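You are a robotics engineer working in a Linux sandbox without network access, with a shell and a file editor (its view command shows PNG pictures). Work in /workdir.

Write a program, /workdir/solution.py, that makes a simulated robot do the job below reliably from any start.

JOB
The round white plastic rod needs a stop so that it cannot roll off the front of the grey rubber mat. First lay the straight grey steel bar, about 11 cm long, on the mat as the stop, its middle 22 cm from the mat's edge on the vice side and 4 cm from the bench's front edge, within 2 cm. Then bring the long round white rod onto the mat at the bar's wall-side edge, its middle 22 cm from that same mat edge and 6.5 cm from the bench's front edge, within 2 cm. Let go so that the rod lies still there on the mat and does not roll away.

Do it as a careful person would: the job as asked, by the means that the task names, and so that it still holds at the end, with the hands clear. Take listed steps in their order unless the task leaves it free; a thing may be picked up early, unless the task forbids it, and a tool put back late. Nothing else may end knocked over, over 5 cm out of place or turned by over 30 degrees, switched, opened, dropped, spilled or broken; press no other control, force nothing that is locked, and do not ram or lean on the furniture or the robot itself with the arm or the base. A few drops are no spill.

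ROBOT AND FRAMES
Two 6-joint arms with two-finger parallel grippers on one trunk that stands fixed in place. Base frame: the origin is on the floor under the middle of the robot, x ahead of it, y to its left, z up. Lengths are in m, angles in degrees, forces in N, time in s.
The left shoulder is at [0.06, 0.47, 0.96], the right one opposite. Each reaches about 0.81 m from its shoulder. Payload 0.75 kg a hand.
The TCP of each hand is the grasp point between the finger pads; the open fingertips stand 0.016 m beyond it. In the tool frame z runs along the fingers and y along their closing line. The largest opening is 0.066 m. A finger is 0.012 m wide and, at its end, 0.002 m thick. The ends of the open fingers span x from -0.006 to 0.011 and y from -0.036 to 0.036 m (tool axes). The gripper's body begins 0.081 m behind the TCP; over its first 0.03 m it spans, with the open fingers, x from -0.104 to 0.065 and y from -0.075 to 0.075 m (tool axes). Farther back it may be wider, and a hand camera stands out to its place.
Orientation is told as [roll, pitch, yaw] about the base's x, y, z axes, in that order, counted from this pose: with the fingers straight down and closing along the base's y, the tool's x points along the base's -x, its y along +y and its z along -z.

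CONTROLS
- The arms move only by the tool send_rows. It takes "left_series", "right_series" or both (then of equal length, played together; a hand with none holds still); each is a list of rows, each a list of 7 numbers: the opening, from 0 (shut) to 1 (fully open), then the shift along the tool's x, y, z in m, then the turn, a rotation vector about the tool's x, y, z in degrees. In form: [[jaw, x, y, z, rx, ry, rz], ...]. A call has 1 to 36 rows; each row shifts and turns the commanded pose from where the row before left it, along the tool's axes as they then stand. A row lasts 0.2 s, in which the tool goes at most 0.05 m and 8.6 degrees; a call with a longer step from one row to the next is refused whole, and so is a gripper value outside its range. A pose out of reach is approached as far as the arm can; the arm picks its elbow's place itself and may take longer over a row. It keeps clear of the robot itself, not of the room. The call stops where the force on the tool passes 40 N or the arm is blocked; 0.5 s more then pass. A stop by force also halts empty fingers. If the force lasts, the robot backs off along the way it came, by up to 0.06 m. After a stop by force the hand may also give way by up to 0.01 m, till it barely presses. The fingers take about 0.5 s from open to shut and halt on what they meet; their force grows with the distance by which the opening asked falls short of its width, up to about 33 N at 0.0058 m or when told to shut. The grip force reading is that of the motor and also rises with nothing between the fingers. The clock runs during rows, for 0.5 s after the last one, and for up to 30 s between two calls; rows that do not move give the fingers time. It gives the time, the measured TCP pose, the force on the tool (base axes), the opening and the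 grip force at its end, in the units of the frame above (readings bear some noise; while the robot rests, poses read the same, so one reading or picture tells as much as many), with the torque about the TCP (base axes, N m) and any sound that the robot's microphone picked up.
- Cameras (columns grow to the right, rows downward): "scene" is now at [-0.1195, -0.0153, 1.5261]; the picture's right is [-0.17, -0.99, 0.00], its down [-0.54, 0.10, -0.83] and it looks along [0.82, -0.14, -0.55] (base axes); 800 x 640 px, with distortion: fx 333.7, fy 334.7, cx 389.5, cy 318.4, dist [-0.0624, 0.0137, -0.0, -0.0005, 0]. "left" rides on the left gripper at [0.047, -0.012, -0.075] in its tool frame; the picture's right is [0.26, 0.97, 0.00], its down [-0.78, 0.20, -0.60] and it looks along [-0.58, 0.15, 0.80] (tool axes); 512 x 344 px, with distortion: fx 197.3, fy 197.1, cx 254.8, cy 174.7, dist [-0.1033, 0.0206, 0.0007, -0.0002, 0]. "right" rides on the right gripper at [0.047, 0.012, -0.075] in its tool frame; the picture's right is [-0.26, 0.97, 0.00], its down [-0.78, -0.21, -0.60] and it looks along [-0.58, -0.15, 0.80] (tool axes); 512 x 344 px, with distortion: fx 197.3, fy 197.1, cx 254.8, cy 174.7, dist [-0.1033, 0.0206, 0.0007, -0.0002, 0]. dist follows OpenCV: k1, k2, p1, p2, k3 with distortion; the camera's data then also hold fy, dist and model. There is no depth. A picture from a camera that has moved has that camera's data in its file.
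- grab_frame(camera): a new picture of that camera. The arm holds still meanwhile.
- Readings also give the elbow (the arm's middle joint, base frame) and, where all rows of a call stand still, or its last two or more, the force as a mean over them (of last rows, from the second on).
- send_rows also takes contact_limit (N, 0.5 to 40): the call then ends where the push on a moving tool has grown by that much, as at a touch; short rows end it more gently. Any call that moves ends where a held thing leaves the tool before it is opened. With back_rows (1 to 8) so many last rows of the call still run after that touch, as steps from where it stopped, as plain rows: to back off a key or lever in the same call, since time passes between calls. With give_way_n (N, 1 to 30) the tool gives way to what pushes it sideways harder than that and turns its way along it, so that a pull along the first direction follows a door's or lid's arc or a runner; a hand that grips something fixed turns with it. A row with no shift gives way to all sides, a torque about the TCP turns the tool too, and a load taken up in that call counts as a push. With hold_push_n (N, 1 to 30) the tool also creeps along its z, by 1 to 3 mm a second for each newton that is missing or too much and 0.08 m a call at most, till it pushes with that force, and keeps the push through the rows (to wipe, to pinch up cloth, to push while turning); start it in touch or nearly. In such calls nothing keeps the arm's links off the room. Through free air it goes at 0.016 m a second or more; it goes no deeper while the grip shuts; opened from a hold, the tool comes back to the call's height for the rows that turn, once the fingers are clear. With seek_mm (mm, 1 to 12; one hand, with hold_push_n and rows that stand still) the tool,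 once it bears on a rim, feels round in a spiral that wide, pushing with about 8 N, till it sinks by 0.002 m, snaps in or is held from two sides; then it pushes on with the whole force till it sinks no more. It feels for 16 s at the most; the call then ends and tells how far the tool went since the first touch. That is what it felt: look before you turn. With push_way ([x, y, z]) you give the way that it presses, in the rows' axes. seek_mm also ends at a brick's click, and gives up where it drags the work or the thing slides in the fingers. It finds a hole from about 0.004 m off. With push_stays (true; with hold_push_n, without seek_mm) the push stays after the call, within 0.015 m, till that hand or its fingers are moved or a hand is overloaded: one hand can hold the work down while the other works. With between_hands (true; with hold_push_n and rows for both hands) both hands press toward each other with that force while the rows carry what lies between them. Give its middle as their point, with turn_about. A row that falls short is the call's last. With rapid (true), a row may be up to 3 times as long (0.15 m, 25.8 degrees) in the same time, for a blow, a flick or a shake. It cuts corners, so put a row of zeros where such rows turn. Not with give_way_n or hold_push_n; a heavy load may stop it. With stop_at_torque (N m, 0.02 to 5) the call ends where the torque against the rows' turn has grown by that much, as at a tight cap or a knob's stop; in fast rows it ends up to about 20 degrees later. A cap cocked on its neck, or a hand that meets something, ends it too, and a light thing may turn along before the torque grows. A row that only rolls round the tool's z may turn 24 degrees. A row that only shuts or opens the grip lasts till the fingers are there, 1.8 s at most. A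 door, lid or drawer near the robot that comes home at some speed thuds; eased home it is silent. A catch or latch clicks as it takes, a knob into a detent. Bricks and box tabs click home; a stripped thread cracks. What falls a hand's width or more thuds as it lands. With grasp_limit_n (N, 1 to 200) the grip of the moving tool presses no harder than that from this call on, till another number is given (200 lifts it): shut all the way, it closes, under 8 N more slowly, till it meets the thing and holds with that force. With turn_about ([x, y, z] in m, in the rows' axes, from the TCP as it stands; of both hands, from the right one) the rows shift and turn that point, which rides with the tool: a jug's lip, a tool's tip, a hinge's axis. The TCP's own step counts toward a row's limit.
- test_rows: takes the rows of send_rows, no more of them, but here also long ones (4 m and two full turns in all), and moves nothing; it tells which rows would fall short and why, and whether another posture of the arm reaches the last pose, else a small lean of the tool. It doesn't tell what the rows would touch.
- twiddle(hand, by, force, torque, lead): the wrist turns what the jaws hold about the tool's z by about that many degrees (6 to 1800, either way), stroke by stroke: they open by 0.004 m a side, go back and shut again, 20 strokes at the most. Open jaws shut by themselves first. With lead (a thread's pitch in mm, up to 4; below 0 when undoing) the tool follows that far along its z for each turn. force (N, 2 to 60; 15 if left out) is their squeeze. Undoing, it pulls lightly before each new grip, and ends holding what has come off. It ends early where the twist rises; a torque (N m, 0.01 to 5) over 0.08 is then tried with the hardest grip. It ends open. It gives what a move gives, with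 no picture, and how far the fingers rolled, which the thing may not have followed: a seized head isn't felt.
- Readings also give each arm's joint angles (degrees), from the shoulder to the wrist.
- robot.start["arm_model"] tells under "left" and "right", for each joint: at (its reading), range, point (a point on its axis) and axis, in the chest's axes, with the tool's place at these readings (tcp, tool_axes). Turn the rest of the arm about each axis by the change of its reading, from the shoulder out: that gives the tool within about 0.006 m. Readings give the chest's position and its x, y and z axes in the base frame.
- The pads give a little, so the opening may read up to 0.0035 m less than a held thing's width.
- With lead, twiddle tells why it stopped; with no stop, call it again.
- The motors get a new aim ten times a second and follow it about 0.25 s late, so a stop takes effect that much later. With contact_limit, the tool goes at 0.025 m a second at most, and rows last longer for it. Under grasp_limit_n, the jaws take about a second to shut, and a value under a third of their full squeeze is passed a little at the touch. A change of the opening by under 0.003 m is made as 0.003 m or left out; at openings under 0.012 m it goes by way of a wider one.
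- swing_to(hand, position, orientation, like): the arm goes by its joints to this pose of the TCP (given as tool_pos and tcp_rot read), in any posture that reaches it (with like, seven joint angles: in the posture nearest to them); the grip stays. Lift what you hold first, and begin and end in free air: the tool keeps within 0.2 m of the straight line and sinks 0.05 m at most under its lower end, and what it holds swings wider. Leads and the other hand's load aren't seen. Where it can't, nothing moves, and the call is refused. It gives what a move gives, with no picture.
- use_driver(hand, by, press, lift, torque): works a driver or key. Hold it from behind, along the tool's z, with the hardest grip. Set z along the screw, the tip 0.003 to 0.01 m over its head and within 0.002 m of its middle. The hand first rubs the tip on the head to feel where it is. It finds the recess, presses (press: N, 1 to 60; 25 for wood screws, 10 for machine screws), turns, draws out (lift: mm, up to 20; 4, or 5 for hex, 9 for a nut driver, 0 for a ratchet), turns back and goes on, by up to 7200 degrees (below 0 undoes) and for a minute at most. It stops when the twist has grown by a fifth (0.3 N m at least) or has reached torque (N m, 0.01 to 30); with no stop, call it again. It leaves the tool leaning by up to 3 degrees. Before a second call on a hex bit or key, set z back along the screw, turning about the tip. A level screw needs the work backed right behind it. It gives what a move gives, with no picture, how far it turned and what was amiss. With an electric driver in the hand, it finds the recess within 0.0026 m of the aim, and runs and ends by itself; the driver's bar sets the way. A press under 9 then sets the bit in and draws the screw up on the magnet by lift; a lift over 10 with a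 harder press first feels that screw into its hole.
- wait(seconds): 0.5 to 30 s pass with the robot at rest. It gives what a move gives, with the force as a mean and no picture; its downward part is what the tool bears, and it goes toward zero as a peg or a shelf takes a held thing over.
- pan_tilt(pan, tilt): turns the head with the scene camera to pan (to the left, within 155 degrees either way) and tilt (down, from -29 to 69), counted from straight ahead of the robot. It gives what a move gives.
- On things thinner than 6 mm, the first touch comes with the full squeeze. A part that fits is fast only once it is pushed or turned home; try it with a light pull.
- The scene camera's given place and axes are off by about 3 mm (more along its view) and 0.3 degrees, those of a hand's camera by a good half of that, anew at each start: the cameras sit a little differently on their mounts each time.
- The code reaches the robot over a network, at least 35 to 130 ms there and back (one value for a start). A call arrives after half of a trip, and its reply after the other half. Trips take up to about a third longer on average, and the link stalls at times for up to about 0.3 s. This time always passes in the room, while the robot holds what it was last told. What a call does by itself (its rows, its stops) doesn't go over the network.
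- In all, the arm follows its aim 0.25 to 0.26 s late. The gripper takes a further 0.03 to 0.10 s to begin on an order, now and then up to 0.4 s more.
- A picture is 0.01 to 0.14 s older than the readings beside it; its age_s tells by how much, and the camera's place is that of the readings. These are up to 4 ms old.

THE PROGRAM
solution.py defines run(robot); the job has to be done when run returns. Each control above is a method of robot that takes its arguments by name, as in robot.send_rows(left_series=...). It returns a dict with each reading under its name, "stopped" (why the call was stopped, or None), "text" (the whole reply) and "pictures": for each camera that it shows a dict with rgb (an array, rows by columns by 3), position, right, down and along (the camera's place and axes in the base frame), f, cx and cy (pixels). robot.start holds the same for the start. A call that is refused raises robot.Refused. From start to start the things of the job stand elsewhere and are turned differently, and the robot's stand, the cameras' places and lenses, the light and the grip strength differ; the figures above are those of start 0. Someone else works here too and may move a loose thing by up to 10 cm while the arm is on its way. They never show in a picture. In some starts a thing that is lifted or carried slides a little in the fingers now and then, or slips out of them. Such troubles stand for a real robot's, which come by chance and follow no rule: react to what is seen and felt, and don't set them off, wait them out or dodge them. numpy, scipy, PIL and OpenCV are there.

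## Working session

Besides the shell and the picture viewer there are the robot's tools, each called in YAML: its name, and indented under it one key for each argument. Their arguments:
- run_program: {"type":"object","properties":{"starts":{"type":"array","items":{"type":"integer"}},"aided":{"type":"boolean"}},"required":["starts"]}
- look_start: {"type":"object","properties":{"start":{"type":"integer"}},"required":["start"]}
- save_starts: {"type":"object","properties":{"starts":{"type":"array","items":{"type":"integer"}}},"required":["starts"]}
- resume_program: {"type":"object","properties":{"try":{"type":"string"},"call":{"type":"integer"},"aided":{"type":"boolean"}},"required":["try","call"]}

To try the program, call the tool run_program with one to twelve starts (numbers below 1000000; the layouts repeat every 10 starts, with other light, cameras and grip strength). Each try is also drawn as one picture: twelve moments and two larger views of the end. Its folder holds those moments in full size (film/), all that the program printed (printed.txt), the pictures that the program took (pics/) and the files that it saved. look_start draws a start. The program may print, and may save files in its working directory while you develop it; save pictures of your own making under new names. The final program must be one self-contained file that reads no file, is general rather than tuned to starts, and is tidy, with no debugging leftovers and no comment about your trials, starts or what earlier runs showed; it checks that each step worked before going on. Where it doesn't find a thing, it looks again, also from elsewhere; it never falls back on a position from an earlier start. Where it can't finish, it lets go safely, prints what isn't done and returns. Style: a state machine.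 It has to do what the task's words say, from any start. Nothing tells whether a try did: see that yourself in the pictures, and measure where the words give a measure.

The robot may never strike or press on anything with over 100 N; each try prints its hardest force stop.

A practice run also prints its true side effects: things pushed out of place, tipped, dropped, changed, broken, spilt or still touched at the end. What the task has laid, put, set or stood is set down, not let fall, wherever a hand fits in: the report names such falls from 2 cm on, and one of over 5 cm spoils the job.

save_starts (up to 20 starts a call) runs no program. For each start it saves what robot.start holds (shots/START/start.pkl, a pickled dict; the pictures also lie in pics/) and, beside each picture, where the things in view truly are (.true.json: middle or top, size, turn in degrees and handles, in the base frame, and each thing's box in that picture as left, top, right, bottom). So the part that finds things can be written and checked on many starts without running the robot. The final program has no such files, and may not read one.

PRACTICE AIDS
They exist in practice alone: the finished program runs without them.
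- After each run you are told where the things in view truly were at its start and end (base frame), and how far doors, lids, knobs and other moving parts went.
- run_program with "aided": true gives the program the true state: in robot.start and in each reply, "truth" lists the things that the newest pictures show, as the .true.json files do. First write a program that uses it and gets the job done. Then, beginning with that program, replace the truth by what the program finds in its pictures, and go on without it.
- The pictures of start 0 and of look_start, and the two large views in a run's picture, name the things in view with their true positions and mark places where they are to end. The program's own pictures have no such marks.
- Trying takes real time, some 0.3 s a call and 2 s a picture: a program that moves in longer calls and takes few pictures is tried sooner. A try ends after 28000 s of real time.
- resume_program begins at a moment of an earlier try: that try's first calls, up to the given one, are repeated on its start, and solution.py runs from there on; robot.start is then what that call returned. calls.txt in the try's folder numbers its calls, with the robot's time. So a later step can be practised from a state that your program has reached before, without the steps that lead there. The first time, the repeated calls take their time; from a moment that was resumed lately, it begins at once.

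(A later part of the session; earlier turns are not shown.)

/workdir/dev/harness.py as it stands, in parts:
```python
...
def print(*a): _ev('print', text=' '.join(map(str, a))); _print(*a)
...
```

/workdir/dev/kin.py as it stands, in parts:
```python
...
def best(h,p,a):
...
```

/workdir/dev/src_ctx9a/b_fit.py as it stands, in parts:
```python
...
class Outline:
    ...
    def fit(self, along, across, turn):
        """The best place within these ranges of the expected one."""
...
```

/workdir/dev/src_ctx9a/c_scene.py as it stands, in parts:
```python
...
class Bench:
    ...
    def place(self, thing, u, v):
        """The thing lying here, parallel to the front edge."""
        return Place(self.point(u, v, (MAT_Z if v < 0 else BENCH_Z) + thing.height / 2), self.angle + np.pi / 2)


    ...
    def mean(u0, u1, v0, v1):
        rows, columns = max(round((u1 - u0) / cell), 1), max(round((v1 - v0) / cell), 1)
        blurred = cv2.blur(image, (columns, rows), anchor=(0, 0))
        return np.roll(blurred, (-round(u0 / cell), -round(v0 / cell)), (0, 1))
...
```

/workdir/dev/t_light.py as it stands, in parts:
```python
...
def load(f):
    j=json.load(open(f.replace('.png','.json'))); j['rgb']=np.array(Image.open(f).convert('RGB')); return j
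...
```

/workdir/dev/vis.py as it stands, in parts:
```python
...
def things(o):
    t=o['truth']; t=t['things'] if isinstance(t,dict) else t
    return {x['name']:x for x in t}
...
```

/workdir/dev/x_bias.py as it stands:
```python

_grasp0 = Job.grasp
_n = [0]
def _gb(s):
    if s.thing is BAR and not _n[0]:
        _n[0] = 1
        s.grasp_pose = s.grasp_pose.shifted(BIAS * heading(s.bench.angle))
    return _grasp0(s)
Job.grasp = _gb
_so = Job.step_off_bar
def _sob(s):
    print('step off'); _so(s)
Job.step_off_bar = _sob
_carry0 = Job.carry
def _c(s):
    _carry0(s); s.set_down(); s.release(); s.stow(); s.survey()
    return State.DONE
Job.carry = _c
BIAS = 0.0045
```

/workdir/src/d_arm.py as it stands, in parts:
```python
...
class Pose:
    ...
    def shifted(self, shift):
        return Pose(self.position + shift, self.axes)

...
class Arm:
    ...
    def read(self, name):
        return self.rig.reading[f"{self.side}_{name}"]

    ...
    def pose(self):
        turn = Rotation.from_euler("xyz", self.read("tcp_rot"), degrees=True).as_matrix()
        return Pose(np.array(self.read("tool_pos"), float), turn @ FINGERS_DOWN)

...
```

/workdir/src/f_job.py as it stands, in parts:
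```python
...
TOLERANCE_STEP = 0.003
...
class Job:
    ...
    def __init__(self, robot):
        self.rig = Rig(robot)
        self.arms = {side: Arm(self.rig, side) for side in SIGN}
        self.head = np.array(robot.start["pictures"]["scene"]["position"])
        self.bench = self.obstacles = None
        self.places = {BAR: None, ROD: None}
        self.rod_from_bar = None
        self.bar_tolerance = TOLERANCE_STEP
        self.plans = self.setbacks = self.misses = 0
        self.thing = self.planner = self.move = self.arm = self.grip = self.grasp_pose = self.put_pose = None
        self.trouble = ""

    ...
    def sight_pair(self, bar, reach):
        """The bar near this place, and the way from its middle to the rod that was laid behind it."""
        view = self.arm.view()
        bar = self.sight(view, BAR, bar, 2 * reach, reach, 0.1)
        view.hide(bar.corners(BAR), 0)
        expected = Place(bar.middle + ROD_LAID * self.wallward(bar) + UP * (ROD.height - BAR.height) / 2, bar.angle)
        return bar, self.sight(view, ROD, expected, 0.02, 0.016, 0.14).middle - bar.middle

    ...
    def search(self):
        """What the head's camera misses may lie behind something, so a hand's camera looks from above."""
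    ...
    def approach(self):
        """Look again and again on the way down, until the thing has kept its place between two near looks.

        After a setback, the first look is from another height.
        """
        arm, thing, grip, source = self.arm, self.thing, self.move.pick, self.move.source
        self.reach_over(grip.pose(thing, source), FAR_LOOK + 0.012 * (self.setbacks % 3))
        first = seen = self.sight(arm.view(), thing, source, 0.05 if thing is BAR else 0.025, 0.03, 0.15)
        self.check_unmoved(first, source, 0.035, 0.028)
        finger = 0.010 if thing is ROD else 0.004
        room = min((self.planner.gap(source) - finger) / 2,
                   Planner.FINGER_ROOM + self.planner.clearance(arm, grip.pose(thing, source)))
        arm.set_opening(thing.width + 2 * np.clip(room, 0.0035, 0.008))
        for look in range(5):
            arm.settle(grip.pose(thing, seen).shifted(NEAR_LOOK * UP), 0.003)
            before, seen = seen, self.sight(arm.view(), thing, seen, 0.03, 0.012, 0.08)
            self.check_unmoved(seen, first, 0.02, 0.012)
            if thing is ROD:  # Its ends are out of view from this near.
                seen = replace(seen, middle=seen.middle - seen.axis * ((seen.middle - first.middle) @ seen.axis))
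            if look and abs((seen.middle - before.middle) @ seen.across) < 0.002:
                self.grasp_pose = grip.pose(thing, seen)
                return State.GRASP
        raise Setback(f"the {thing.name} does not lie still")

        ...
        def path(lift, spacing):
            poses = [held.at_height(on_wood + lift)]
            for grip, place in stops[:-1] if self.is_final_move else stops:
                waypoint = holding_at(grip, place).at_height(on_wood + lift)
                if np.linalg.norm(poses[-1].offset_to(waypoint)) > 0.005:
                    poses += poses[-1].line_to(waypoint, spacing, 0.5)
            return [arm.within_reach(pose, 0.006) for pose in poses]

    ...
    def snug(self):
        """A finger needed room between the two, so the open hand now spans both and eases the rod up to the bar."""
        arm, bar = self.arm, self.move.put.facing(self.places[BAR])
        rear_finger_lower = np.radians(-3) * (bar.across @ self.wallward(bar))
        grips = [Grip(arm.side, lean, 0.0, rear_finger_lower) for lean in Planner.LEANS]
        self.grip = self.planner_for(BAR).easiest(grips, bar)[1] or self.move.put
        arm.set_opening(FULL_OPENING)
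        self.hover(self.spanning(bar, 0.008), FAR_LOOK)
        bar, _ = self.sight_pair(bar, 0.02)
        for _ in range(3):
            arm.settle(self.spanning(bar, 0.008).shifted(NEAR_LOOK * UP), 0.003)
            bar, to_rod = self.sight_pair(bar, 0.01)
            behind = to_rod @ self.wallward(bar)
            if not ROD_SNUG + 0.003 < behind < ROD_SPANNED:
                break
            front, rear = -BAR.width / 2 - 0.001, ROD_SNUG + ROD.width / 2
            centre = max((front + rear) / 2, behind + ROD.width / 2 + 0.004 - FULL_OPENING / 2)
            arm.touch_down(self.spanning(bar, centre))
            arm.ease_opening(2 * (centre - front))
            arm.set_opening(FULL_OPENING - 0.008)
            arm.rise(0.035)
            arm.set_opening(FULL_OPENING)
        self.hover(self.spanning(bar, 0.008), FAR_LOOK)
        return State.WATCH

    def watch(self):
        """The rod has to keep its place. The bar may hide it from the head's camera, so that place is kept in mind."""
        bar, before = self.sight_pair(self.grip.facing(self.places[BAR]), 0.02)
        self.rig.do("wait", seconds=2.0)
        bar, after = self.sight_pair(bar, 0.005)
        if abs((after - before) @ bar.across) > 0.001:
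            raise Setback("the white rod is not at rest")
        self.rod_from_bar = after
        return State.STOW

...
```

```bash
cd /workdir && cat > dev/t_shift.py <<'EOF'
import sys,pickle,glob,numpy as np
sys.path.insert(0,'dev')
from vis import things
NM={'steel':'tarnished steel bar','white':'long white rod'}
out=[]
for f in sorted(sum([glob.glob('runs/%s_start*'%a) for a in sys.argv[1:]],[])):
    E=pickle.load(open(f+'/ev.pkl','rb')); L=pickle.load(open(f+'/log.pkl','rb'))
    st='';cur=None;rows=[];fits=[]
    for e in E:
        if e['kind']=='plan': plan=e['text'];fits=[]
        if e['kind']=='fit' and st=='approach': fits.append(e)
        if e['kind']=='state':
            if st=='grasp': cur['end']=e['i']
            st=e['name']
            if st=='grasp': cur=dict(plan=plan,moves=[],fits=fits,i=e['i']); rows.append(cur)
        if st=='grasp' and e['kind']=='move': cur['moves'].append(e)
    for r in rows:
        n=NM[r['plan'][:5]]; a=things(L[r['i']][2]).get(n); b=things(L[r['end']][2]).get(n)
        if not a or not b: continue
        m=r['moves'][-1]; fit=r['fits'][-1]; p=fit['place']
        ac=np.array([-np.sin(p[1]),np.cos(p[1]),0]); ac*=np.sign(ac[0])
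        sh=(b['centre'][0]-a['centre'][0])*1e3; he=m['err'][:3]@ac*1e3
        side=r['plan'].split()[2]; sg=np.sign(-np.sin(p[1]))
        g=fit['guess']
        print(f[-3:],'%-46s'%r['plan'][:46],'shift %4.0f hand %4.1f -> aim err %5.1f | roll %4.1f pitch %4.1f dz %4.1f s%.2f | far-near %4.1f | read-true u %5.1f yaw %5.1f'%(sh,he,sh-he,np.degrees(g[5])*sg,np.degrees(g[4]),g[3]*1e3,p[2],(r['fits'][0]['place'][0]-p[0])@ac*1e3,(p[0][0]-a['centre'][0])*1e3,(np.degrees(p[1])-a['yaw']+90)%180-90))
EOF
python dev/t_shift.py 036
```

```text
140 steel bar left off 0.00 lean 16 tilt 0 0 to [0 shift    2 hand  0.2 -> aim err   1.8 | roll  0.6 pitch -3.2 dz -3.7 s0.74 | far-near  2.2 | read-true u   0.0 yaw  -0.8
140 steel bar right off 0.00 lean 28 tilt 6 0 to [ shift    1 hand  1.4 -> aim err  -0.4 | roll  0.7 pitch -0.4 dz  1.0 s0.56 | far-near -5.3 | read-true u   1.8 yaw  -1.6
140 steel bar right off 0.00 lean 0 tilt 0 0 to [  shift   -1 hand  0.6 -> aim err  -1.6 | roll -0.8 pitch  0.8 dz -3.2 s0.81 | far-near -3.1 | read-true u  -6.5 yaw  -3.2
140 white rod right off 0.04 lean 24 tilt 3 3 to [ shift   -1 hand  0.9 -> aim err  -1.9 | roll -0.5 pitch  7.3 dz  3.4 s0.59 | far-near -6.3 | read-true u   0.0 yaw  -0.9
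141 steel bar left off 0.00 lean 16 tilt -3 0 to [ shift    2 hand  1.4 -> aim err   0.6 | roll  0.7 pitch  0.3 dz  1.8 s0.73 | far-near  1.4 | read-true u   2.3 yaw   1.3
141 white rod left off 0.00 lean 0 tilt 0 0 to [ 0 shift    3 hand  1.9 -> aim err   1.1 | roll -0.0 pitch  0.2 dz -1.6 s0.78 | far-near  1.5 | read-true u   0.4 yaw   0.9
142 steel bar left off 0.00 lean 8 tilt 0 0 to [ 0 shift    0 hand -0.1 -> aim err   0.1 | roll  0.1 pitch -1.5 dz -1.9 s0.72 | far-near -0.1 | read-true u  -0.1 yaw   1.9
142 white rod left off 0.00 lean 8 tilt 0 0 to [ 0 shift    1 hand  0.2 -> aim err   0.8 | roll -0.0 pitch -2.1 dz -3.4 s0.72 | far-near -0.1 | read-true u  -0.1 yaw   1.7
143 steel bar left off 0.00 lean 0 tilt 0 0 to [ 0 shift    2 hand  1.4 -> aim err   0.6 | roll  0.9 pitch -2.0 dz  0.4 s0.62 | far-near  1.8 | read-true u   1.1 yaw  -2.6
143 steel bar left off 0.00 lean 0 tilt 0 0 to [ 0 shift    3 hand  2.5 -> aim err   0.5 | roll  0.6 pitch -2.6 dz  1.3 s0.61 | far-near  2.8 | read-true u   0.9 yaw  -2.9
143 steel bar left off 0.00 lean 0 tilt 0 0 to [ 0 shift    3 hand -0.0 -> aim err   3.0 | roll  1.2 pitch -4.1 dz -1.5 s0.57 | far-near  4.8 | read-true u   3.0 yaw  -1.5
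143 white rod left off 0.00 lean 0 tilt 0 0 to [ 0 shift    2 hand  0.8 -> aim err   1.2 | roll -0.1 pitch -0.8 dz -1.1 s0.74 | far-near  3.0 | read-true u   1.6 yaw  -3.1
144 steel bar left off 0.00 lean 24 tilt 0 -6 to [ shift    0 hand  0.4 -> aim err  -0.4 | roll -0.1 pitch -0.4 dz -0.9 s0.66 | far-near -1.8 | read-true u   0.1 yaw   0.1
144 steel bar right off 0.00 lean 22 tilt 3 0 to [ shift    1 hand  1.0 -> aim err  -0.0 | roll  0.1 pitch -3.6 dz -4.7 s0.79 | far-near  0.0 | read-true u  -1.7 yaw  -1.4
144 white rod left off 0.00 lean 12 tilt 0 0 to [  shift    0 hand -0.1 -> aim err   0.1 | roll  0.0 pitch -4.4 dz -4.7 s0.74 | far-near -2.0 | read-true u  -0.3 yaw   1.0
144 white rod right off 0.04 lean 24 tilt 6 3 to [ shift    3 hand  2.7 -> aim err   0.3 | roll  0.1 pitch -3.3 dz -5.2 s0.76 | far-near -0.0 | read-true u  -0.2 yaw  -2.6
145 steel bar left off 0.00 lean 8 tilt 0 0 to [ 0 shift    0 hand  0.6 -> aim err  -0.6 | roll  0.2 pitch  1.4 dz  1.6 s0.69 | far-near -0.2 | read-true u   0.1 yaw   1.1
145 white rod left off 0.00 lean 8 tilt 0 0 to [ 0 shift    1 hand  0.7 -> aim err   0.3 | roll -0.0 pitch  0.1 dz -1.4 s0.74 | far-near  0.0 | read-true u   0.7 yaw   1.3
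145 white rod left off 0.00 lean 12 tilt 0 0 to [  shift    0 hand  0.9 -> aim err  -0.9 | roll  0.1 pitch -2.2 dz -6.0 s0.51 | far-near -3.6 | read-true u  -1.0 yaw   1.2
146 steel bar left off 0.00 lean 32 tilt 0 -10 to  shift    1 hand  1.4 -> aim err  -0.4 | roll  1.1 pitch -1.3 dz  0.0 s0.60 | far-near  0.6 | read-true u  -0.2 yaw  -1.7
146 steel bar right off 0.00 lean 12 tilt 0 0 to [ shift    1 hand  0.3 -> aim err   0.7 | roll -0.3 pitch -1.8 dz -4.6 s0.83 | far-near -0.4 | read-true u   1.8 yaw  -1.3
146 white rod left off 0.00 lean 22 tilt 0 -3 to [ shift    0 hand -0.6 -> aim err   0.6 | roll -0.4 pitch -5.7 dz -4.0 s0.71 | far-near -0.4 | read-true u   0.1 yaw  -1.1
146 white rod right off 0.00 lean 18 tilt 3 0 to [ shift    5 hand  2.1 -> aim err   2.9 | roll -0.1 pitch -4.8 dz -4.0 s0.78 | far-near -0.1 | read-true u   1.6 yaw  -1.6
147 steel bar left off 0.00 lean 0 tilt 0 0 to [ 0 shift   -1 hand -0.5 -> aim err  -0.5 | roll  0.4 pitch -3.9 dz -2.7 s0.65 | far-near -0.6 | read-true u  -0.4 yaw   0.9
147 white rod left off 0.00 lean 0 tilt 0 0 to [ 0 shift    0 hand  0.3 -> aim err  -0.3 | roll  0.1 pitch -0.9 dz -2.2 s0.71 | far-near -0.5 | read-true u  -0.4 yaw   0.4
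148 steel bar left off 0.00 lean 30 tilt 10 -10 to shift   -2 hand  0.8 -> aim err  -2.8 | roll  0.0 pitch  0.3 dz  4.8 s0.61 | far-near -2.5 | read-true u   1.3 yaw   4.6
148 steel bar left off 0.00 lean 30 tilt 10 -10 to shift   -1 hand  1.6 -> aim err  -2.6 | roll  0.3 pitch  1.1 dz  5.0 s0.65 | far-near -3.7 | read-true u   1.2 yaw   4.9
148 steel bar right off 0.00 lean 12 tilt 0 0 to [ shift    1 hand  0.6 -> aim err   0.4 | roll  0.1 pitch -1.5 dz -1.5 s0.82 | far-near  0.2 | read-true u   1.3 yaw  -2.1
148 steel bar right off 0.00 lean 12 tilt 0 0 to [ shift    1 hand  0.6 -> aim err   0.4 | roll  0.0 pitch -1.2 dz -1.4 s0.84 | far-near  0.4 | read-true u   1.0 yaw  -2.4
148 white rod left off 0.00 lean 22 tilt 0 -3 to [ shift   -1 hand  1.4 -> aim err  -2.4 | roll -0.0 pitch -1.5 dz -2.2 s0.75 | far-near -4.1 | read-true u  -0.4 yaw   5.0
148 white rod right off 0.00 lean 16 tilt 3 0 to [ shift    0 hand -0.7 -> aim err   0.7 | roll -0.0 pitch -1.2 dz -2.7 s0.81 | far-near  0.1 | read-true u   1.0 yaw  -2.8
159 steel bar right off 0.00 lean 32 tilt 10 0 to  shift    2 hand  0.9 -> aim err   1.1 | roll  0.1 pitch -2.6 dz -3.2 s0.65 | far-near  2.0 | read-true u   1.5 yaw   2.3
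159 white rod right off 0.02 lean 24 tilt 6 3 to [ shift    6 hand  2.5 -> aim err   3.5 | roll -0.2 pitch -1.3 dz -3.8 s0.70 | far-near  0.5 | read-true u   1.7 yaw   2.2
```

```bash
cd /workdir && python dev/rep.py runs/036_start145 m 55 100 | cut -c1-190
```

```text
55 SURVEY
57   survey [ -2.6  -5.0] | bar [ 46.5 -218.4] -88.8 s1.40 TRUE [ 45.0 -222.0] z897.0 -89.0 | rod [ 20.7 142.9] -89.8 s1.80 TRUE [ 19.0 135.0] z884.0 -90.0
57 PLAN
57   >> white rod left off 0.00 lean 8 tilt 0 0 to [ 0.065 -0.215]
57 APPROACH
58     l free [ 19.3 139.8 229.5] err [  1.3   0.2  -0.5   0.4   0.3   0.2] w65.6 Fz -7.5 
59     l free [ 17.6 153.6 104.8] err [ -0.4  -0.9  -1.9  -0.1   0.1   0.1] w65.6 Fz 6.8 
60   fit rod 0.71 [-12.3  -1.4   0.1   4.3   4.7  -0.1] at [ 19.5 125.5] -89.7  TRUE [ 19.0 135.0] z884.0 -90.0
62     l free [ 19.9 128.2  56.6] err [  0.4   0.9  -0.1  -0.0   0.2  -0.0] w24.0 Fz 6.9 
63   fit rod 0.74 [ -7.4   0.0   0.9  -0.9   0.3  -0.0] at [ 19.5 118.2] -88.8  TRUE [ 19.0 135.0] z884.0 -90.0
64     l free [ 20.2 127.2  56.5] err [  0.9  -0.1  -0.2  -0.1   0.2  -0.0] w24.0 Fz 0.3 
65   fit rod 0.74 [ -8.2  -0.1   0.1  -1.4   0.1   0.0] at [ 19.7 117.3] -88.7  TRUE [ 19.0 135.0] z884.0 -90.0
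65 GRASP
66     l free [ 20.1 127.3  36.6] err [  0.7  -0.0  -1.1  -0.0   0.3   0.1] w24.0 Fz 6.2 
67     l STEP [ 19.5 127.3  32.7] err [  0.1  -0.0  -0.9  -0.1  -0.1   0.3] w24.0 Fz 5.7 
68     l STEP [ 19.5 127.1  29.9] err [  0.1  -0.2  -0.7  -0.1  -0.1  -0.1] w24.0 Fz 6.3 
69     l STEP [ 19.1 127.4  27.2] err [ -0.3   0.1  -0.4   0.0  -0.1  -0.1] w24.0 Fz 7.1 
70     l STEP [ 18.9 127.5  23.9] err [ -0.5   0.2  -0.7   0.0  -0.1  -0.2] w24.0 Fz 7.1 
71     l STEP [ 20.6 127.8  21.9] err [  1.2   0.5   0.3   0.1  -0.4   0.3] w24.0 Fz 6.2 
72     l STEP [ 19.0 127.6  18.6] err [ -0.4   0.3   0.0   0.2  -0.3  -0.0] w24.0 Fz 8.4 
73     l STEP [ 19.5 127.7  18.6] err [  0.1   0.4   3.0  -0.1  -0.4  -0.1] w24.6 Fz 15.1 
74     l STEP [ 20.1 128.1  18.4] err [  0.7   0.8   5.8  -0.1  -0.7   0.1] w25.3 Fz 27.9 
76 CARRY
77     l free [ 19.4 128.7  45.9] err [ -0.5   1.0   0.4   0.1   0.1   0.1] w6.7 Fz -10.3 
78     l free [ 77.0 127.7  45.3] err [ -0.2  -0.2  -0.2  -0.1  -0.2   0.4] w6.7 Fz -3.2 
79     l free [ 76.0  69.5  45.7] err [ -1.5   1.2   0.2  -0.0   0.6   0.2] w6.7 Fz -0.8 
80     l free [ 79.4   7.1  46.5] err [  1.7  -1.5   1.0  -0.2  -0.2   0.1] w6.7 Fz -1.2 
81     l free [ 76.7 -51.5  45.8] err [ -1.2  -0.5   0.3   0.0   0.0  -0.0] w6.7 Fz -2.3 
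82     l free [ 77.8 -110.4  45.3] err [ -0.3   0.2  -0.2   0.1  -0.1  -0.0] w6.7 Fz -2.0 
83     l free [ 77.8 -170.5  44.8] err [ -0.5  -0.2  -0.7   0.2   0.5   0.1] w6.7 Fz 0.0 
84     l free [ 78.3 -229.8  44.6] err [ -0.2   0.1  -0.9   0.2   0.3   0.0] w6.7 Fz -4.3 
84 LINE_UP
86   fit bar 0.68 [  0.8   2.5  -1.5   2.7  -0.5   1.6] at [ 42.8 -227.6] -90.3  TRUE [ 45.0 -222.0] z897.0 -89.0
87     l free [ 71.8 -223.6  43.3] err [ -0.5  -0.7  -3.2   0.2  -0.0   0.1] w6.7 Fz 1.2 
88   fit bar 0.64 [  8.1   0.2   0.0   2.5  -0.8   1.0] at [ 42.6 -219.5] -90.3  TRUE [ 45.0 -222.0] z897.0 -89.0
89     l free [ 71.8 -223.3  42.9] err [ -0.3  -0.4  -3.6   0.2  -0.1  -0.2] w6.7 Fz -4.6 
89 SET_DOWN
90     l free [ 71.6 -222.6  43.5] err [ -0.5   0.3  -1.0   0.3  -0.0  -0.2] w6.7 Fz -6.6 
91     l STEP [ 72.1 -223.0  43.5] err [  0.0  -0.1   3.0   0.1  -0.2  -0.2] w6.7 Fz -0.5 
92     l STEP [ 72.6 -222.9  38.2] err [  0.5   0.0   0.7   0.1  -0.1  -0.2] w6.7 Fz 6.2 
93     l STEP [ 72.7 -222.9  35.6] err [  0.6   0.0   1.1   0.1  -0.1  -0.1] w6.7 Fz 6.3 
94     l STEP [ 72.4 -222.0  32.1] err [  0.3   0.9   0.6   0.2  -0.0  -0.0] w6.7 Fz 4.2 
95     l STEP [ 72.9 -222.3  29.0] err [  0.8   0.6   0.5   0.1  -0.1   0.1] w6.7 Fz 6.5 
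96     l STEP [ 73.1 -222.5  28.1] err [  1.0   0.4   2.6  -0.0  -0.2   0.1] w6.7 Fz 15.0 
97     l STEP [ 73.1 -222.5  28.1] err [  1.0   0.4   5.6  -0.1  -0.2   0.1] w6.7 Fz 17.6 
98 RELEASE
100     l free [ 73.3 -222.2  62.6] err [ -1.0   0.1  -1.2  -0.2   0.1  -0.2] w13.8 Fz -8.3 
100 SNUG
calls 159 time 244.6
```

```bash
cd /workdir && python dev/rep.py runs/036_start145 m 33 57 | cut -c1-190
```

```text
33 CARRY
34     l free [129.5 109.1  41.5] err [ -0.5   0.0  -4.0  -0.1   0.5  -0.2] w24.6 Fz -14.8 
35     l free [ 79.3 109.6  44.5] err [  0.4   0.7  -1.0   0.3   0.4   0.2] w24.6 Fz -5.6 
36     l free [ 78.7  50.2  45.9] err [ -0.4   0.4   0.4  -0.1  -0.0   0.2] w24.6 Fz -4.0 
37     l free [ 78.8  -8.6  45.5] err [ -0.5   0.7   0.0   0.2  -0.1   0.0] w24.6 Fz -7.2 
38     l free [ 79.3 -78.9  45.6] err [ -0.2   0.4   0.1   0.0   0.0  -0.3] w24.6 Fz -6.6 
39     l free [ 67.4 -127.2  45.9] err [ -0.3   0.8   0.4  -0.1  -0.1  -0.1] w24.6 Fz -6.1 
40     l free [ 54.8 -177.4  46.1] err [ -1.1  -0.7   0.6  -0.1  -0.0  -0.1] w24.6 Fz -6.6 
41     l free [ 43.1 -226.0  45.5] err [ -0.9  -0.6   0.0  -0.1   0.1   0.0] w24.6 Fz -7.5 
41 SET_DOWN
42     l free [ 43.2 -226.2  45.6] err [ -0.8  -0.8   1.1  -0.1  -0.0   0.0] w24.6 Fz -6.8 
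43     l STEP [ 42.7 -225.8  40.1] err [ -1.3  -0.4  -2.5  -0.0   0.3  -0.2] w24.6 Fz 0.6 
44     l STEP [ 42.7 -225.3  37.9] err [ -1.3   0.1  -1.7   0.2   0.3  -0.2] w24.6 Fz -0.3 
45     l STEP [ 43.1 -225.8  36.0] err [ -0.9  -0.4  -0.6  -0.0   0.2  -0.2] w24.6 Fz 2.3 
46     l STEP [ 43.5 -225.9  31.3] err [ -0.5  -0.5  -2.3   0.2   0.1  -0.2] w24.6 Fz 0.8 
47     l STEP [ 43.1 -225.5  29.2] err [ -0.9  -0.1  -1.4   0.2   0.1  -0.2] w24.6 Fz 3.5 
48     l STEP [ 43.1 -225.6  29.0] err [ -0.9  -0.2   1.4   0.2   0.1  -0.2] w24.6 Fz 3.7 
49     l STEP [ 43.3 -225.8  28.6] err [ -0.7  -0.4   4.0   0.1   0.0  -0.2] w24.6 Fz 13.2 
50 RELEASE
52     l free [ 43.1 -225.8  65.9] err [ -0.5  -0.4   1.8  -0.3  -0.0   0.1] w36.8 Fz -8.6 
52 STOW
53     l free [ -4.9 -167.5 232.3] err [  0.2   0.7   2.3  -0.3  -0.1  -0.1] w36.8 Fz -7.2 
54     l free [-70.9 199.4 260.2] err [ -1.1  -0.5   0.2  -0.2   0.0  -0.3] w65.6 Fz 7.5 
55 SURVEY
57   survey [ -2.6  -5.0] | bar [ 46.5 -218.4] -88.8 s1.40 TRUE [ 45.0 -222.0] z897.0 -89.0 | rod [ 20.7 142.9] -89.8 s1.80 TRUE [ 19.0 135.0] z884.0 -90.0
57 PLAN
57   >> white rod left off 0.00 lean 8 tilt 0 0 to [ 0.065 -0.215]
57 APPROACH
calls 159 time 244.6
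```

```bash
cd /workdir && python dev/rep.py runs/036_start145 100 160 | cut -c1-190; python dev/rep.py runs/036_start145 m 112 135 | cut -c1-190
```

```text
103   fit bar 0.62 [ -4.5   5.7  -0.7   3.7   1.6   0.4] at [ 38.3 -228.0] -89.5  TRUE [ 45.0 -222.0] z897.0 -89.0
103   fit rod 0.82 [  5.8  -0.3  -1.8   4.8   3.8   0.0] at [ 68.0 -222.0] -91.4  TRUE [ 75.0 -218.0] z892.0 -90.0
105   fit bar 0.66 [  2.7  -3.1   0.6   3.2   1.0  -0.0] at [ 41.4 -225.4] -88.9  TRUE [ 45.0 -222.0] z897.0 -89.0
105   fit rod 0.80 [ -6.1  -1.1  -0.7  -0.7  -0.3  -0.1] at [ 72.0 -230.8] -89.6  TRUE [ 75.0 -218.0] z892.0 -90.0
120   fit bar 0.61 [ -0.3   0.0  -0.2   3.0   1.0   1.1] at [ 41.3 -225.7] -89.1  TRUE [ 45.0 -222.0] z897.0 -89.0
120   fit rod 0.74 [ -5.6  11.7   0.2   2.9  -2.1   0.1] at [ 59.3 -231.0] -88.9  TRUE [ 63.0 -218.0] z892.0 -90.0
122   fit bar 0.62 [ -4.3   5.5  -0.7   3.6   1.8   0.2] at [ 38.5 -227.9] -89.5  TRUE [ 45.0 -222.0] z897.0 -89.0
122   fit rod 0.52 [ 21.6   8.7   0.5  -6.2  -4.2  -0.2] at [ 59.1 -206.1] -89.0  TRUE [ 63.0 -218.0] z892.0 -90.0
124   fit bar 0.63 [ -0.5   0.1  -0.1   2.9   1.8   0.4] at [ 38.4 -228.4] -89.5  TRUE [ 45.0 -222.0] z897.0 -89.0
124   fit rod 0.48 [-13.5   8.5  -0.2  -8.0  -1.5   0.2] at [ 59.5 -241.8] -89.7  TRUE [ 63.0 -218.0] z892.0 -90.0
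129   survey [ -2.6  -5.0] | bar [ 46.4 -217.6] -88.0 s1.35 TRUE [ 45.0 -222.0] z897.0 -89.0 | rod [ 67.5 -230.9] -88.0 s0.00 TRUE [ 63.0 -218.0] z892.0 -90.0
129   >> white rod left off 0.00 lean 12 tilt 0 0 to [ 0.065 -0.215]
132   fit rod 0.65 [ -3.2   6.2  -1.8  -5.4  -2.7   0.0] at [ 58.8 -239.4] -89.8  TRUE [ 63.0 -218.0] z892.0 -90.0
135   fit rod 0.46 [ -1.2  -4.2   1.0  -8.7  -2.0  -0.2] at [ 63.0 -240.5] -88.8  TRUE [ 63.0 -218.0] z892.0 -90.0
137   fit rod 0.51 [ 17.7   0.6  -0.0  -6.0  -2.2  -0.1] at [ 62.0 -221.6] -88.8  TRUE [ 63.0 -218.0] z892.0 -90.0
142   >> GRASP: the white rod is not in the fingers
152   survey [ -3.6  -4.0] | bar [ 46.0 -218.0] -87.8 s1.36 TRUE [ 45.0 -222.0] z897.0 -89.0 | rod None TRUE [ 63.0 -218.0] z892.0 -90.0
155   fit bar 0.78 [ -7.8   7.4  -2.2   0.9   1.3  -0.1] at [ 35.3 -230.0] -90.0  TRUE [ 45.0 -222.0] z897.0 -89.0
155   fit rod 0.79 [ -2.1 -10.6  -1.2   3.2   3.0   0.1] at [ 53.1 -224.1] -91.1  TRUE [ 63.0 -218.0] z892.0 -90.0
158   >> Done: the bar lies on the mat as the stop, and the rod lies still at its wall side.
calls 159 time 244.6
112     l STEP [ 50.6 -223.5  28.4] err [  1.4   0.6   2.8  -0.2  -0.2   0.0] w65.9 Fz 10.8 
113     l STEP [ 50.8 -223.6  28.3] err [  1.6   0.5   5.7  -0.4  -0.2   0.1] w65.9 Fz 17.6 
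117     l free [ 50.5 -223.6  63.1] err [ -0.3  -0.1  -0.5   0.1   0.2  -0.1] w57.9 Fz -8.3 
119     l free [ 50.1 -225.0  68.3] err [ -0.1  -0.9   3.0  -0.2   0.3   0.1] w65.9 Fz -5.0 
120   fit bar 0.61 [ -0.3   0.0  -0.2   3.0   1.0   1.1] at [ 41.3 -225.7] -89.1  TRUE [ 45.0 -222.0] z897.0 -89.0
120   fit rod 0.74 [ -5.6  11.7   0.2   2.9  -2.1   0.1] at [ 59.3 -231.0] -88.9  TRUE [ 63.0 -218.0] z892.0 -90.0
121     l free [ 50.2 -210.1 113.8] err [  0.4  -0.5  -1.5  -0.1   0.2  -0.1] w65.9 Fz -4.6 
121 WATCH
122   fit bar 0.62 [ -4.3   5.5  -0.7   3.6   1.8   0.2] at [ 38.5 -227.9] -89.5  TRUE [ 45.0 -222.0] z897.0 -89.0
122   fit rod 0.52 [ 21.6   8.7   0.5  -6.2  -4.2  -0.2] at [ 59.1 -206.1] -89.0  TRUE [ 63.0 -218.0] z892.0 -90.0
124   fit bar 0.63 [ -0.5   0.1  -0.1   2.9   1.8   0.4] at [ 38.4 -228.4] -89.5  TRUE [ 45.0 -222.0] z897.0 -89.0
124   fit rod 0.48 [-13.5   8.5  -0.2  -8.0  -1.5   0.2] at [ 59.5 -241.8] -89.7  TRUE [ 63.0 -218.0] z892.0 -90.0
124 STOW
125     l free [  2.6 -152.8 229.1] err [  2.6   2.1  -0.9   0.4  -0.5   0.3] w65.9 Fz -8.5 
126     l free [-71.0 200.5 259.7] err [ -1.2   0.6  -0.3  -0.0  -0.2  -0.1] w65.9 Fz 7.7 
127 SURVEY
129   survey [ -2.6  -5.0] | bar [ 46.4 -217.6] -88.0 s1.35 TRUE [ 45.0 -222.0] z897.0 -89.0 | rod [ 67.5 -230.9] -88.0 s0.00 TRUE [ 63.0 -218.0] z892.0 -90.0
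129 PLAN
129   >> white rod left off 0.00 lean 12 tilt 0 0 to [ 0.065 -0.215]
129 APPROACH
130     l free [  8.4 -172.1 231.7] err [ -0.9  -0.4   1.7  -0.2   0.1  -0.0] w65.9 Fz -13.5 
131     l free [ 63.8 -219.8 116.5] err [ -0.5  -1.3   1.6  -0.2  -0.1   0.1] w65.9 Fz -5.3 
132   fit rod 0.65 [ -3.2   6.2  -1.8  -5.4  -2.7   0.0] at [ 58.8 -239.4] -89.8  TRUE [ 63.0 -218.0] z892.0 -90.0
134     l free [ 59.3 -236.9  65.6] err [  0.5  -0.3   0.7   0.0  -0.1   0.1] w15.0 Fz 5.2 
135   fit rod 0.46 [ -1.2  -4.2   1.0  -8.7  -2.0  -0.2] at [ 63.0 -240.5] -88.8  TRUE [ 63.0 -218.0] z892.0 -90.0
calls 159 time 244.6
```

View /workdir/pics/m.png

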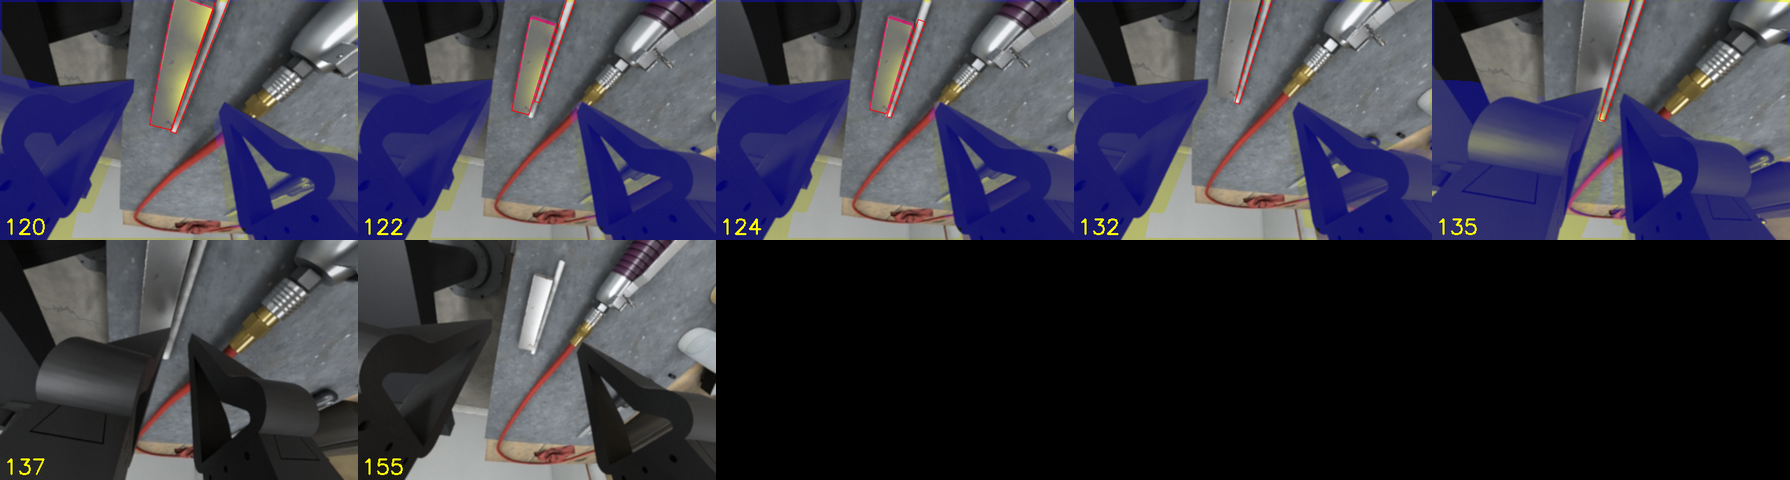

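```bash
cd /workdir && cat > dev/t_along.py <<'EOF'
import sys,pickle,glob,numpy as np
sys.path.insert(0,'dev')
from vis import things
D=[]
for f in sorted(sum([glob.glob('runs/%s_start*'%a) for a in sys.argv[1:]],[])):
    try: E=pickle.load(open(f+'/ev.pkl','rb'))
    except Exception: continue
    st='';v=[];head='';bar=None
    for e in E:
        if e['kind']=='state':
            st=e['name']
            if st=='snug': v=[]
        if e['kind']=='fit' and st in('snug','watch'):
            if e['thing'][0]=='s': bar=e['place']
            else:
                d=e['place'][0]-bar[0]; ax=np.array([np.cos(bar[1]),np.sin(bar[1]),0]); ax*=np.sign(ax[1]); ac=np.array([ax[1],-ax[0],0])
                v.append((st,d@ax*1e3,d@ac*1e3,e['place'][2]))
        if e['kind']=='survey' and v and not head:
            b,r=e['places']['steel bar'],e['places']['white rod']
            if b and r: head='head %5.1f s%.1f bar v %.0f'%((r[0][1]-b[0][1])*1e3,r[2],(b[0][1]-e['corner'][1])*1e3)
    if not v: continue
    w=[x for x in v if x[0]=='watch']
    tr=''
    if '036' in f:
        L=pickle.load(open(f+'/log.pkl','rb')); T=things(L[-1][2]); tr='TRUE %.0f'%((T['long white rod']['centre'][1]-T['tarnished steel bar']['centre'][1])*1e3)
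    bad=w and max(abs(x[1]-v[0][1]) for x in w)>5
    D.append(max(abs(x[1]-v[0][1]) for x in w) if w else 0)
    if bad or tr or abs(v[0][1])>8: print(f[5:],'first %5.1f (%.0f s%.2f)'%v[0][1:],*['watch %5.1f (%.0f s%.2f)'%x[1:] for x in w],head,tr)
print(len(D),np.percentile(D,[50,75,90,100]))
EOF
python dev/t_along.py 02[5-9] 03*
```

```text
034_start140 first  10.1 (28 s0.79) watch   9.7 (17 s0.74) watch   9.2 (17 s0.71) head   9.1 s0.0 bar v -222 
036_start140 first  -3.1 (28 s0.80) watch  -3.4 (18 s0.67) watch  -4.4 (18 s0.66) head  -5.0 s0.0 bar v -215 TRUE -5
036_start141 first  -0.8 (30 s0.86) watch   1.5 (21 s0.82) watch   1.6 (21 s0.82) head   1.5 s0.0 bar v -217 TRUE -1
036_start142 first  -4.3 (30 s0.86) watch  -4.2 (20 s0.80) watch  -4.3 (20 s0.81) head  -3.4 s0.0 bar v -213 TRUE -4
036_start143 first  -0.7 (30 s0.83) watch  -1.7 (24 s0.82) watch  -1.8 (25 s0.82) head  -0.5 s1.8 bar v -216 TRUE -1
036_start144 first  -2.2 (30 s0.85) watch   1.5 (24 s0.83) watch   1.9 (24 s0.83) head   0.7 s0.0 bar v -217 TRUE 0
036_start145 first   5.8 (30 s0.82) watch  21.6 (21 s0.52) watch -13.5 (21 s0.48) head -13.4 s0.0 bar v -218 TRUE 4
036_start146 first   7.8 (30 s0.86) watch   7.7 (24 s0.84) watch   7.9 (24 s0.84) head   7.0 s0.0 bar v -218 TRUE 6
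036_start147 first  -3.8 (30 s0.83) watch  -4.2 (23 s0.82) watch  -4.2 (23 s0.82) head  -3.2 s0.0 bar v -214 TRUE -3
036_start148 first   6.5 (31 s0.86) watch   6.6 (23 s0.83) watch   6.6 (23 s0.84) head   5.3 s0.0 bar v -217 TRUE 5
036_start159 first  -0.6 (31 s0.85) watch  -0.7 (25 s0.85) watch  -0.7 (25 s0.85) head  -2.3 s1.8 bar v -216 TRUE -1
63 [ 0.50956155  1.03259606  3.37699555 19.28829823]
```

```bash
cd /workdir && python dev/t_shift.py 036 | python -c "
import sys,re,numpy as np
R=[(float(re.search(r'aim err +(\S+)',l)[1]),float(re.search(r'far-near +(\S+)',l)[1])) for l in sys.stdin]
a,d=np.array(R).T
print(np.polyfit(d,a,1),a.std(),np.abs(a).max())
for k in (.3,.4,.5,.6,.8):
    r=a-np.clip(k*d,-2,2); print(k,r.mean().round(2),r.std().round(2),np.sort(r).round(1)[[0,1,2,-3,-2,-1]])
"
python - <<'EOF'
p='/workdir/src/f_job.py'; s=open(p).read()
s=s.replace('''        self.rod_from_bar = None
        self.bar_tolerance = TOLERANCE_STEP''','''        self.rod_as_laid = self.rod_from_bar = None
        self.bar_tolerance = TOLERANCE_STEP''')
s=s.replace('''        bar, _ = self.sight_pair(bar, 0.02)
''','''        bar, self.rod_as_laid = self.sight_pair(bar, 0.02)
''')
s=s.replace('''        """The rod has to keep its place. The bar may hide it from the head's camera, so that place is kept in mind."""
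''','''        """The rod has to keep its place. The bar may hide it from the head's camera, so that place is kept in mind.

        Lengthwise it is taken from the look before the rod was eased up to the bar, which shows its ends best.
        """
''')
s=s.replace('''        self.rod_from_bar = after
''','''        self.rod_from_bar = after + bar.axis * ((self.rod_as_laid - after) @ bar.axis)
''')
s=s.replace('''        After a setback, the first look is from another height.
''','''        After a setback, the first look is from another height. A hand whose tilt is misread sees the thing drift
        as it comes down, and the grasp allows for a little more of that drift.
''')
s=s.replace('''                self.grasp_pose = grip.pose(thing, seen)
''','''                drift = np.clip(0.45 * (seen.middle - first.middle) @ seen.across, -0.002, 0.002)
                self.grasp_pose = grip.pose(thing, seen).shifted(drift * seen.across)
''')
open(p,'w').write(s)
EOF
sed -i 's/^BIAS = .*/BIAS = -0.004/' dev/x_bias.py; python dev/build.py dev/x_bias.py
```

```text
[0.44058047 0.35902534] 1.4322598324786826 3.5
0.3 0.3 1.03 [-2.  -1.5 -1.2  1.6  2.9  3.4]
0.4 0.32 0.98 [-1.8 -1.1 -0.8  1.6  2.9  3.3]
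0.5 0.34 0.95 [-1.5 -0.9 -0.8  1.6  2.9  3.2]
0.6 0.34 0.96 [-1.3 -1.2 -0.8  1.6  3.   3.2]
0.8 0.31 1.01 [-1.5 -0.9 -0.8  1.7  3.   3.1]
1598 lines
```

run_program:
  starts: [108,148]
  aided: true

```text
start 108: the program ran to its end; ended at 95 s after 60 calls; force stops 0; side effects: none; picture: runs/037_start108/film.png
truly, at the start (base frame, m): tarnished steel bar middle [0.45, 0.152, 0.889], turned -90.0 degrees; rubber bench mat top [0.475, -0.26, 0.888], turned -90.0 degrees; long white rod middle [0.42, 0.109, 0.884], turned -90.0 degrees; air hose coupler middle [0.53, -0.197, 0.908], turned -12.0 degrees; coupler locking sleeve middle [0.534, -0.176, 0.908], slid to -0.0 (shut 0.0, open 0.005); throttle lever middle [0.551, -0.099, 0.942], turned to -0.0 degrees (shut 0.0, open 10.0); aluminium workpiece middle [0.38, 0.335, 1.023], turned -90.0 degrees; air die grinder middle [0.552, -0.093, 0.912], turned -12.0 degrees; vice handle middle [0.274, 0.338, 0.933], turned to -39.4 degrees (shut 0.0, open 360.0); vice jaw middle [0.368, 0.338, 0.955], slid to -0.0004 (shut -0.036, open 0.07); rubber bench mat middle [0.631, -0.344, 0.884], turned -91.0 degrees; lamp power switch middle [0.379, -0.1, 0.767], turned to 14.0 degrees (shut -14.0, open 14.0); vice tommy bar middle [0.271, 0.38, 0.882], slid to -0.0 (shut 0.0, open 0.132); grinder spindle middle [0.581, 0.036, 0.909], turned to 0.0 degrees (shut 0.0, open 360.0); fine buffing disc middle [0.585, 0.057, 0.909], turned -12.0 degrees; wash bottle cap middle [0.776, -0.175, 1.067], turned -90.0 degrees
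truly, at the end (base frame, m): tarnished steel bar middle [0.469, -0.013, 0.897], turned -90.0 degrees; rubber bench mat top [0.475, -0.26, 0.888], turned -90.0 degrees; long white rod middle [0.42, 0.109, 0.884], turned -90.0 degrees; aluminium workpiece middle [0.38, 0.335, 1.023], turned -90.0 degrees; vice jaw middle [0.368, 0.338, 0.955], slid to -0.0004 (shut -0.036, open 0.07); vice handle middle [0.274, 0.338, 0.933], turned to -39.4 degrees (shut 0.0, open 360.0); vice tommy bar middle [0.271, 0.38, 0.882], slid to -0.0 (shut 0.0, open 0.132); air hose coupler middle [0.53, -0.197, 0.908], turned -12.0 degrees; rubber bench mat middle [0.631, -0.345, 0.884], turned -91.0 degrees
truly, parts that move: coupler locking sleeve slides from 0 (shut) to 5 (open) mm: -0 at the start, -0 to -0 on the way, -0 at the end; throttle lever turns from 0 (shut) to 10 (open) degrees: -0 at the start, -0 to -0 on the way, -0 at the end; vice handle turns from 0 (shut) to 360 (open) degrees: -39.4 at the start, -39.4 to -39.4 on the way, -39.4 at the end; vice jaw slides from -36 (shut) to 70 (open) mm: -0.4 at the start, -0.4 to -0.4 on the way, -0.4 at the end; lamp power switch turns from -14 (shut) to 14 (open) degrees: 14 at the start, 14 to 14 on the way, 14 at the end; vice tommy bar slides from 0 (shut) to 132 (open) mm: -0 at the start, -0 to -0 on the way, -0 at the end; grinder spindle turns from 0 (shut) to 360 (open) degrees: 0 at the start, 0 to 0 on the way, 0 at the end; throttle safety catch turns from 0 (shut) to 65 (open) degrees: -0 at the start, -0 to -0 on the way, -0 at the end
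step off

start 148: the program ran to its end; ended at 149 s after 91 calls; force stops 0; side effects: none; picture: runs/037_start148/film.png
truly, at the start (base frame, m): tarnished steel bar middle [0.45, 0.152, 0.889], turned -90.0 degrees; rubber bench mat top [0.475, -0.26, 0.888], turned -90.0 degrees; long white rod middle [0.42, 0.109, 0.884], turned -90.0 degrees; aluminium workpiece middle [0.38, 0.335, 1.023], turned -90.0 degrees; vice jaw middle [0.368, 0.338, 0.955], slid to -0.0004 (shut -0.036, open 0.07); vice handle middle [0.274, 0.338, 0.933], turned to -39.4 degrees (shut 0.0, open 360.0); throttle safety catch middle [0.543, -0.137, 0.948], turned to -0.0 degrees (shut 0.0, open 65.0); air hose coupler middle [0.53, -0.197, 0.908], turned -12.0 degrees; vice tommy bar middle [0.271, 0.38, 0.882], slid to -0.0 (shut 0.0, open 0.132); coupler locking sleeve middle [0.534, -0.176, 0.908], slid to -0.0 (shut 0.0, open 0.005); throttle lever middle [0.551, -0.099, 0.942], turned to -0.0 degrees (shut 0.0, open 10.0); fine buffing disc middle [0.585, 0.057, 0.909], turned -12.0 degrees; grinder spindle middle [0.581, 0.036, 0.909], turned to 0.0 degrees (shut 0.0, open 360.0); air die grinder middle [0.552, -0.093, 0.912], turned -12.0 degrees; lamp power switch middle [0.379, -0.1, 0.767], turned to 14.0 degrees (shut -14.0, open 14.0); rag can lid middle [0.7, 0.24, 1.064], turned -90.0 degrees
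truly, at the end (base frame, m): tarnished steel bar middle [0.435, -0.064, 0.897], turned -89.0 degrees; rubber bench mat top [0.475, -0.26, 0.888], turned -90.0 degrees; long white rod middle [0.42, 0.109, 0.884], turned -90.0 degrees; aluminium workpiece middle [0.38, 0.335, 1.023], turned -90.0 degrees; vice jaw middle [0.368, 0.338, 0.955], slid to -0.0004 (shut -0.036, open 0.07); vice handle middle [0.274, 0.338, 0.933], turned to -39.4 degrees (shut 0.0, open 360.0); vice tommy bar middle [0.271, 0.38, 0.882], slid to -0.0 (shut 0.0, open 0.132); air hose coupler middle [0.53, -0.197, 0.908], turned -12.0 degrees
truly, parts that move: vice jaw slides from -36 (shut) to 70 (open) mm: -0.4 at the start, -0.4 to -0.4 on the way, -0.4 at the end; vice handle turns from 0 (shut) to 360 (open) degrees: -39.4 at the start, -39.4 to -39.4 on the way, -39.4 at the end; throttle safety catch turns from 0 (shut) to 65 (open) degrees: -0 at the start, -0 to -0 on the way, -0 at the end; vice tommy bar slides from 0 (shut) to 132 (open) mm: -0 at the start, -0 to -0 on the way, -0 at the end; coupler locking sleeve slides from 0 (shut) to 5 (open) mm: -0 at the start, -0 to -0 on the way, -0 at the end; throttle lever turns from 0 (shut) to 10 (open) degrees: -0 at the start, -0 to -0 on the way, -0 at the end; grinder spindle turns from 0 (shut) to 360 (open) degrees: 0 at the start, 0 to 0 on the way, 0 at the end; lamp power switch turns from -14 (shut) to 14 (open) degrees: 14 at the start, 14 to 14 on the way, 14 at the end
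step off
CARRY: the steel bar is not in the fingers
RECOVER: the left arm was stopped: stopped in row 1 (left hand): the held thing left the tool; the commanded pose is now the measured one
```

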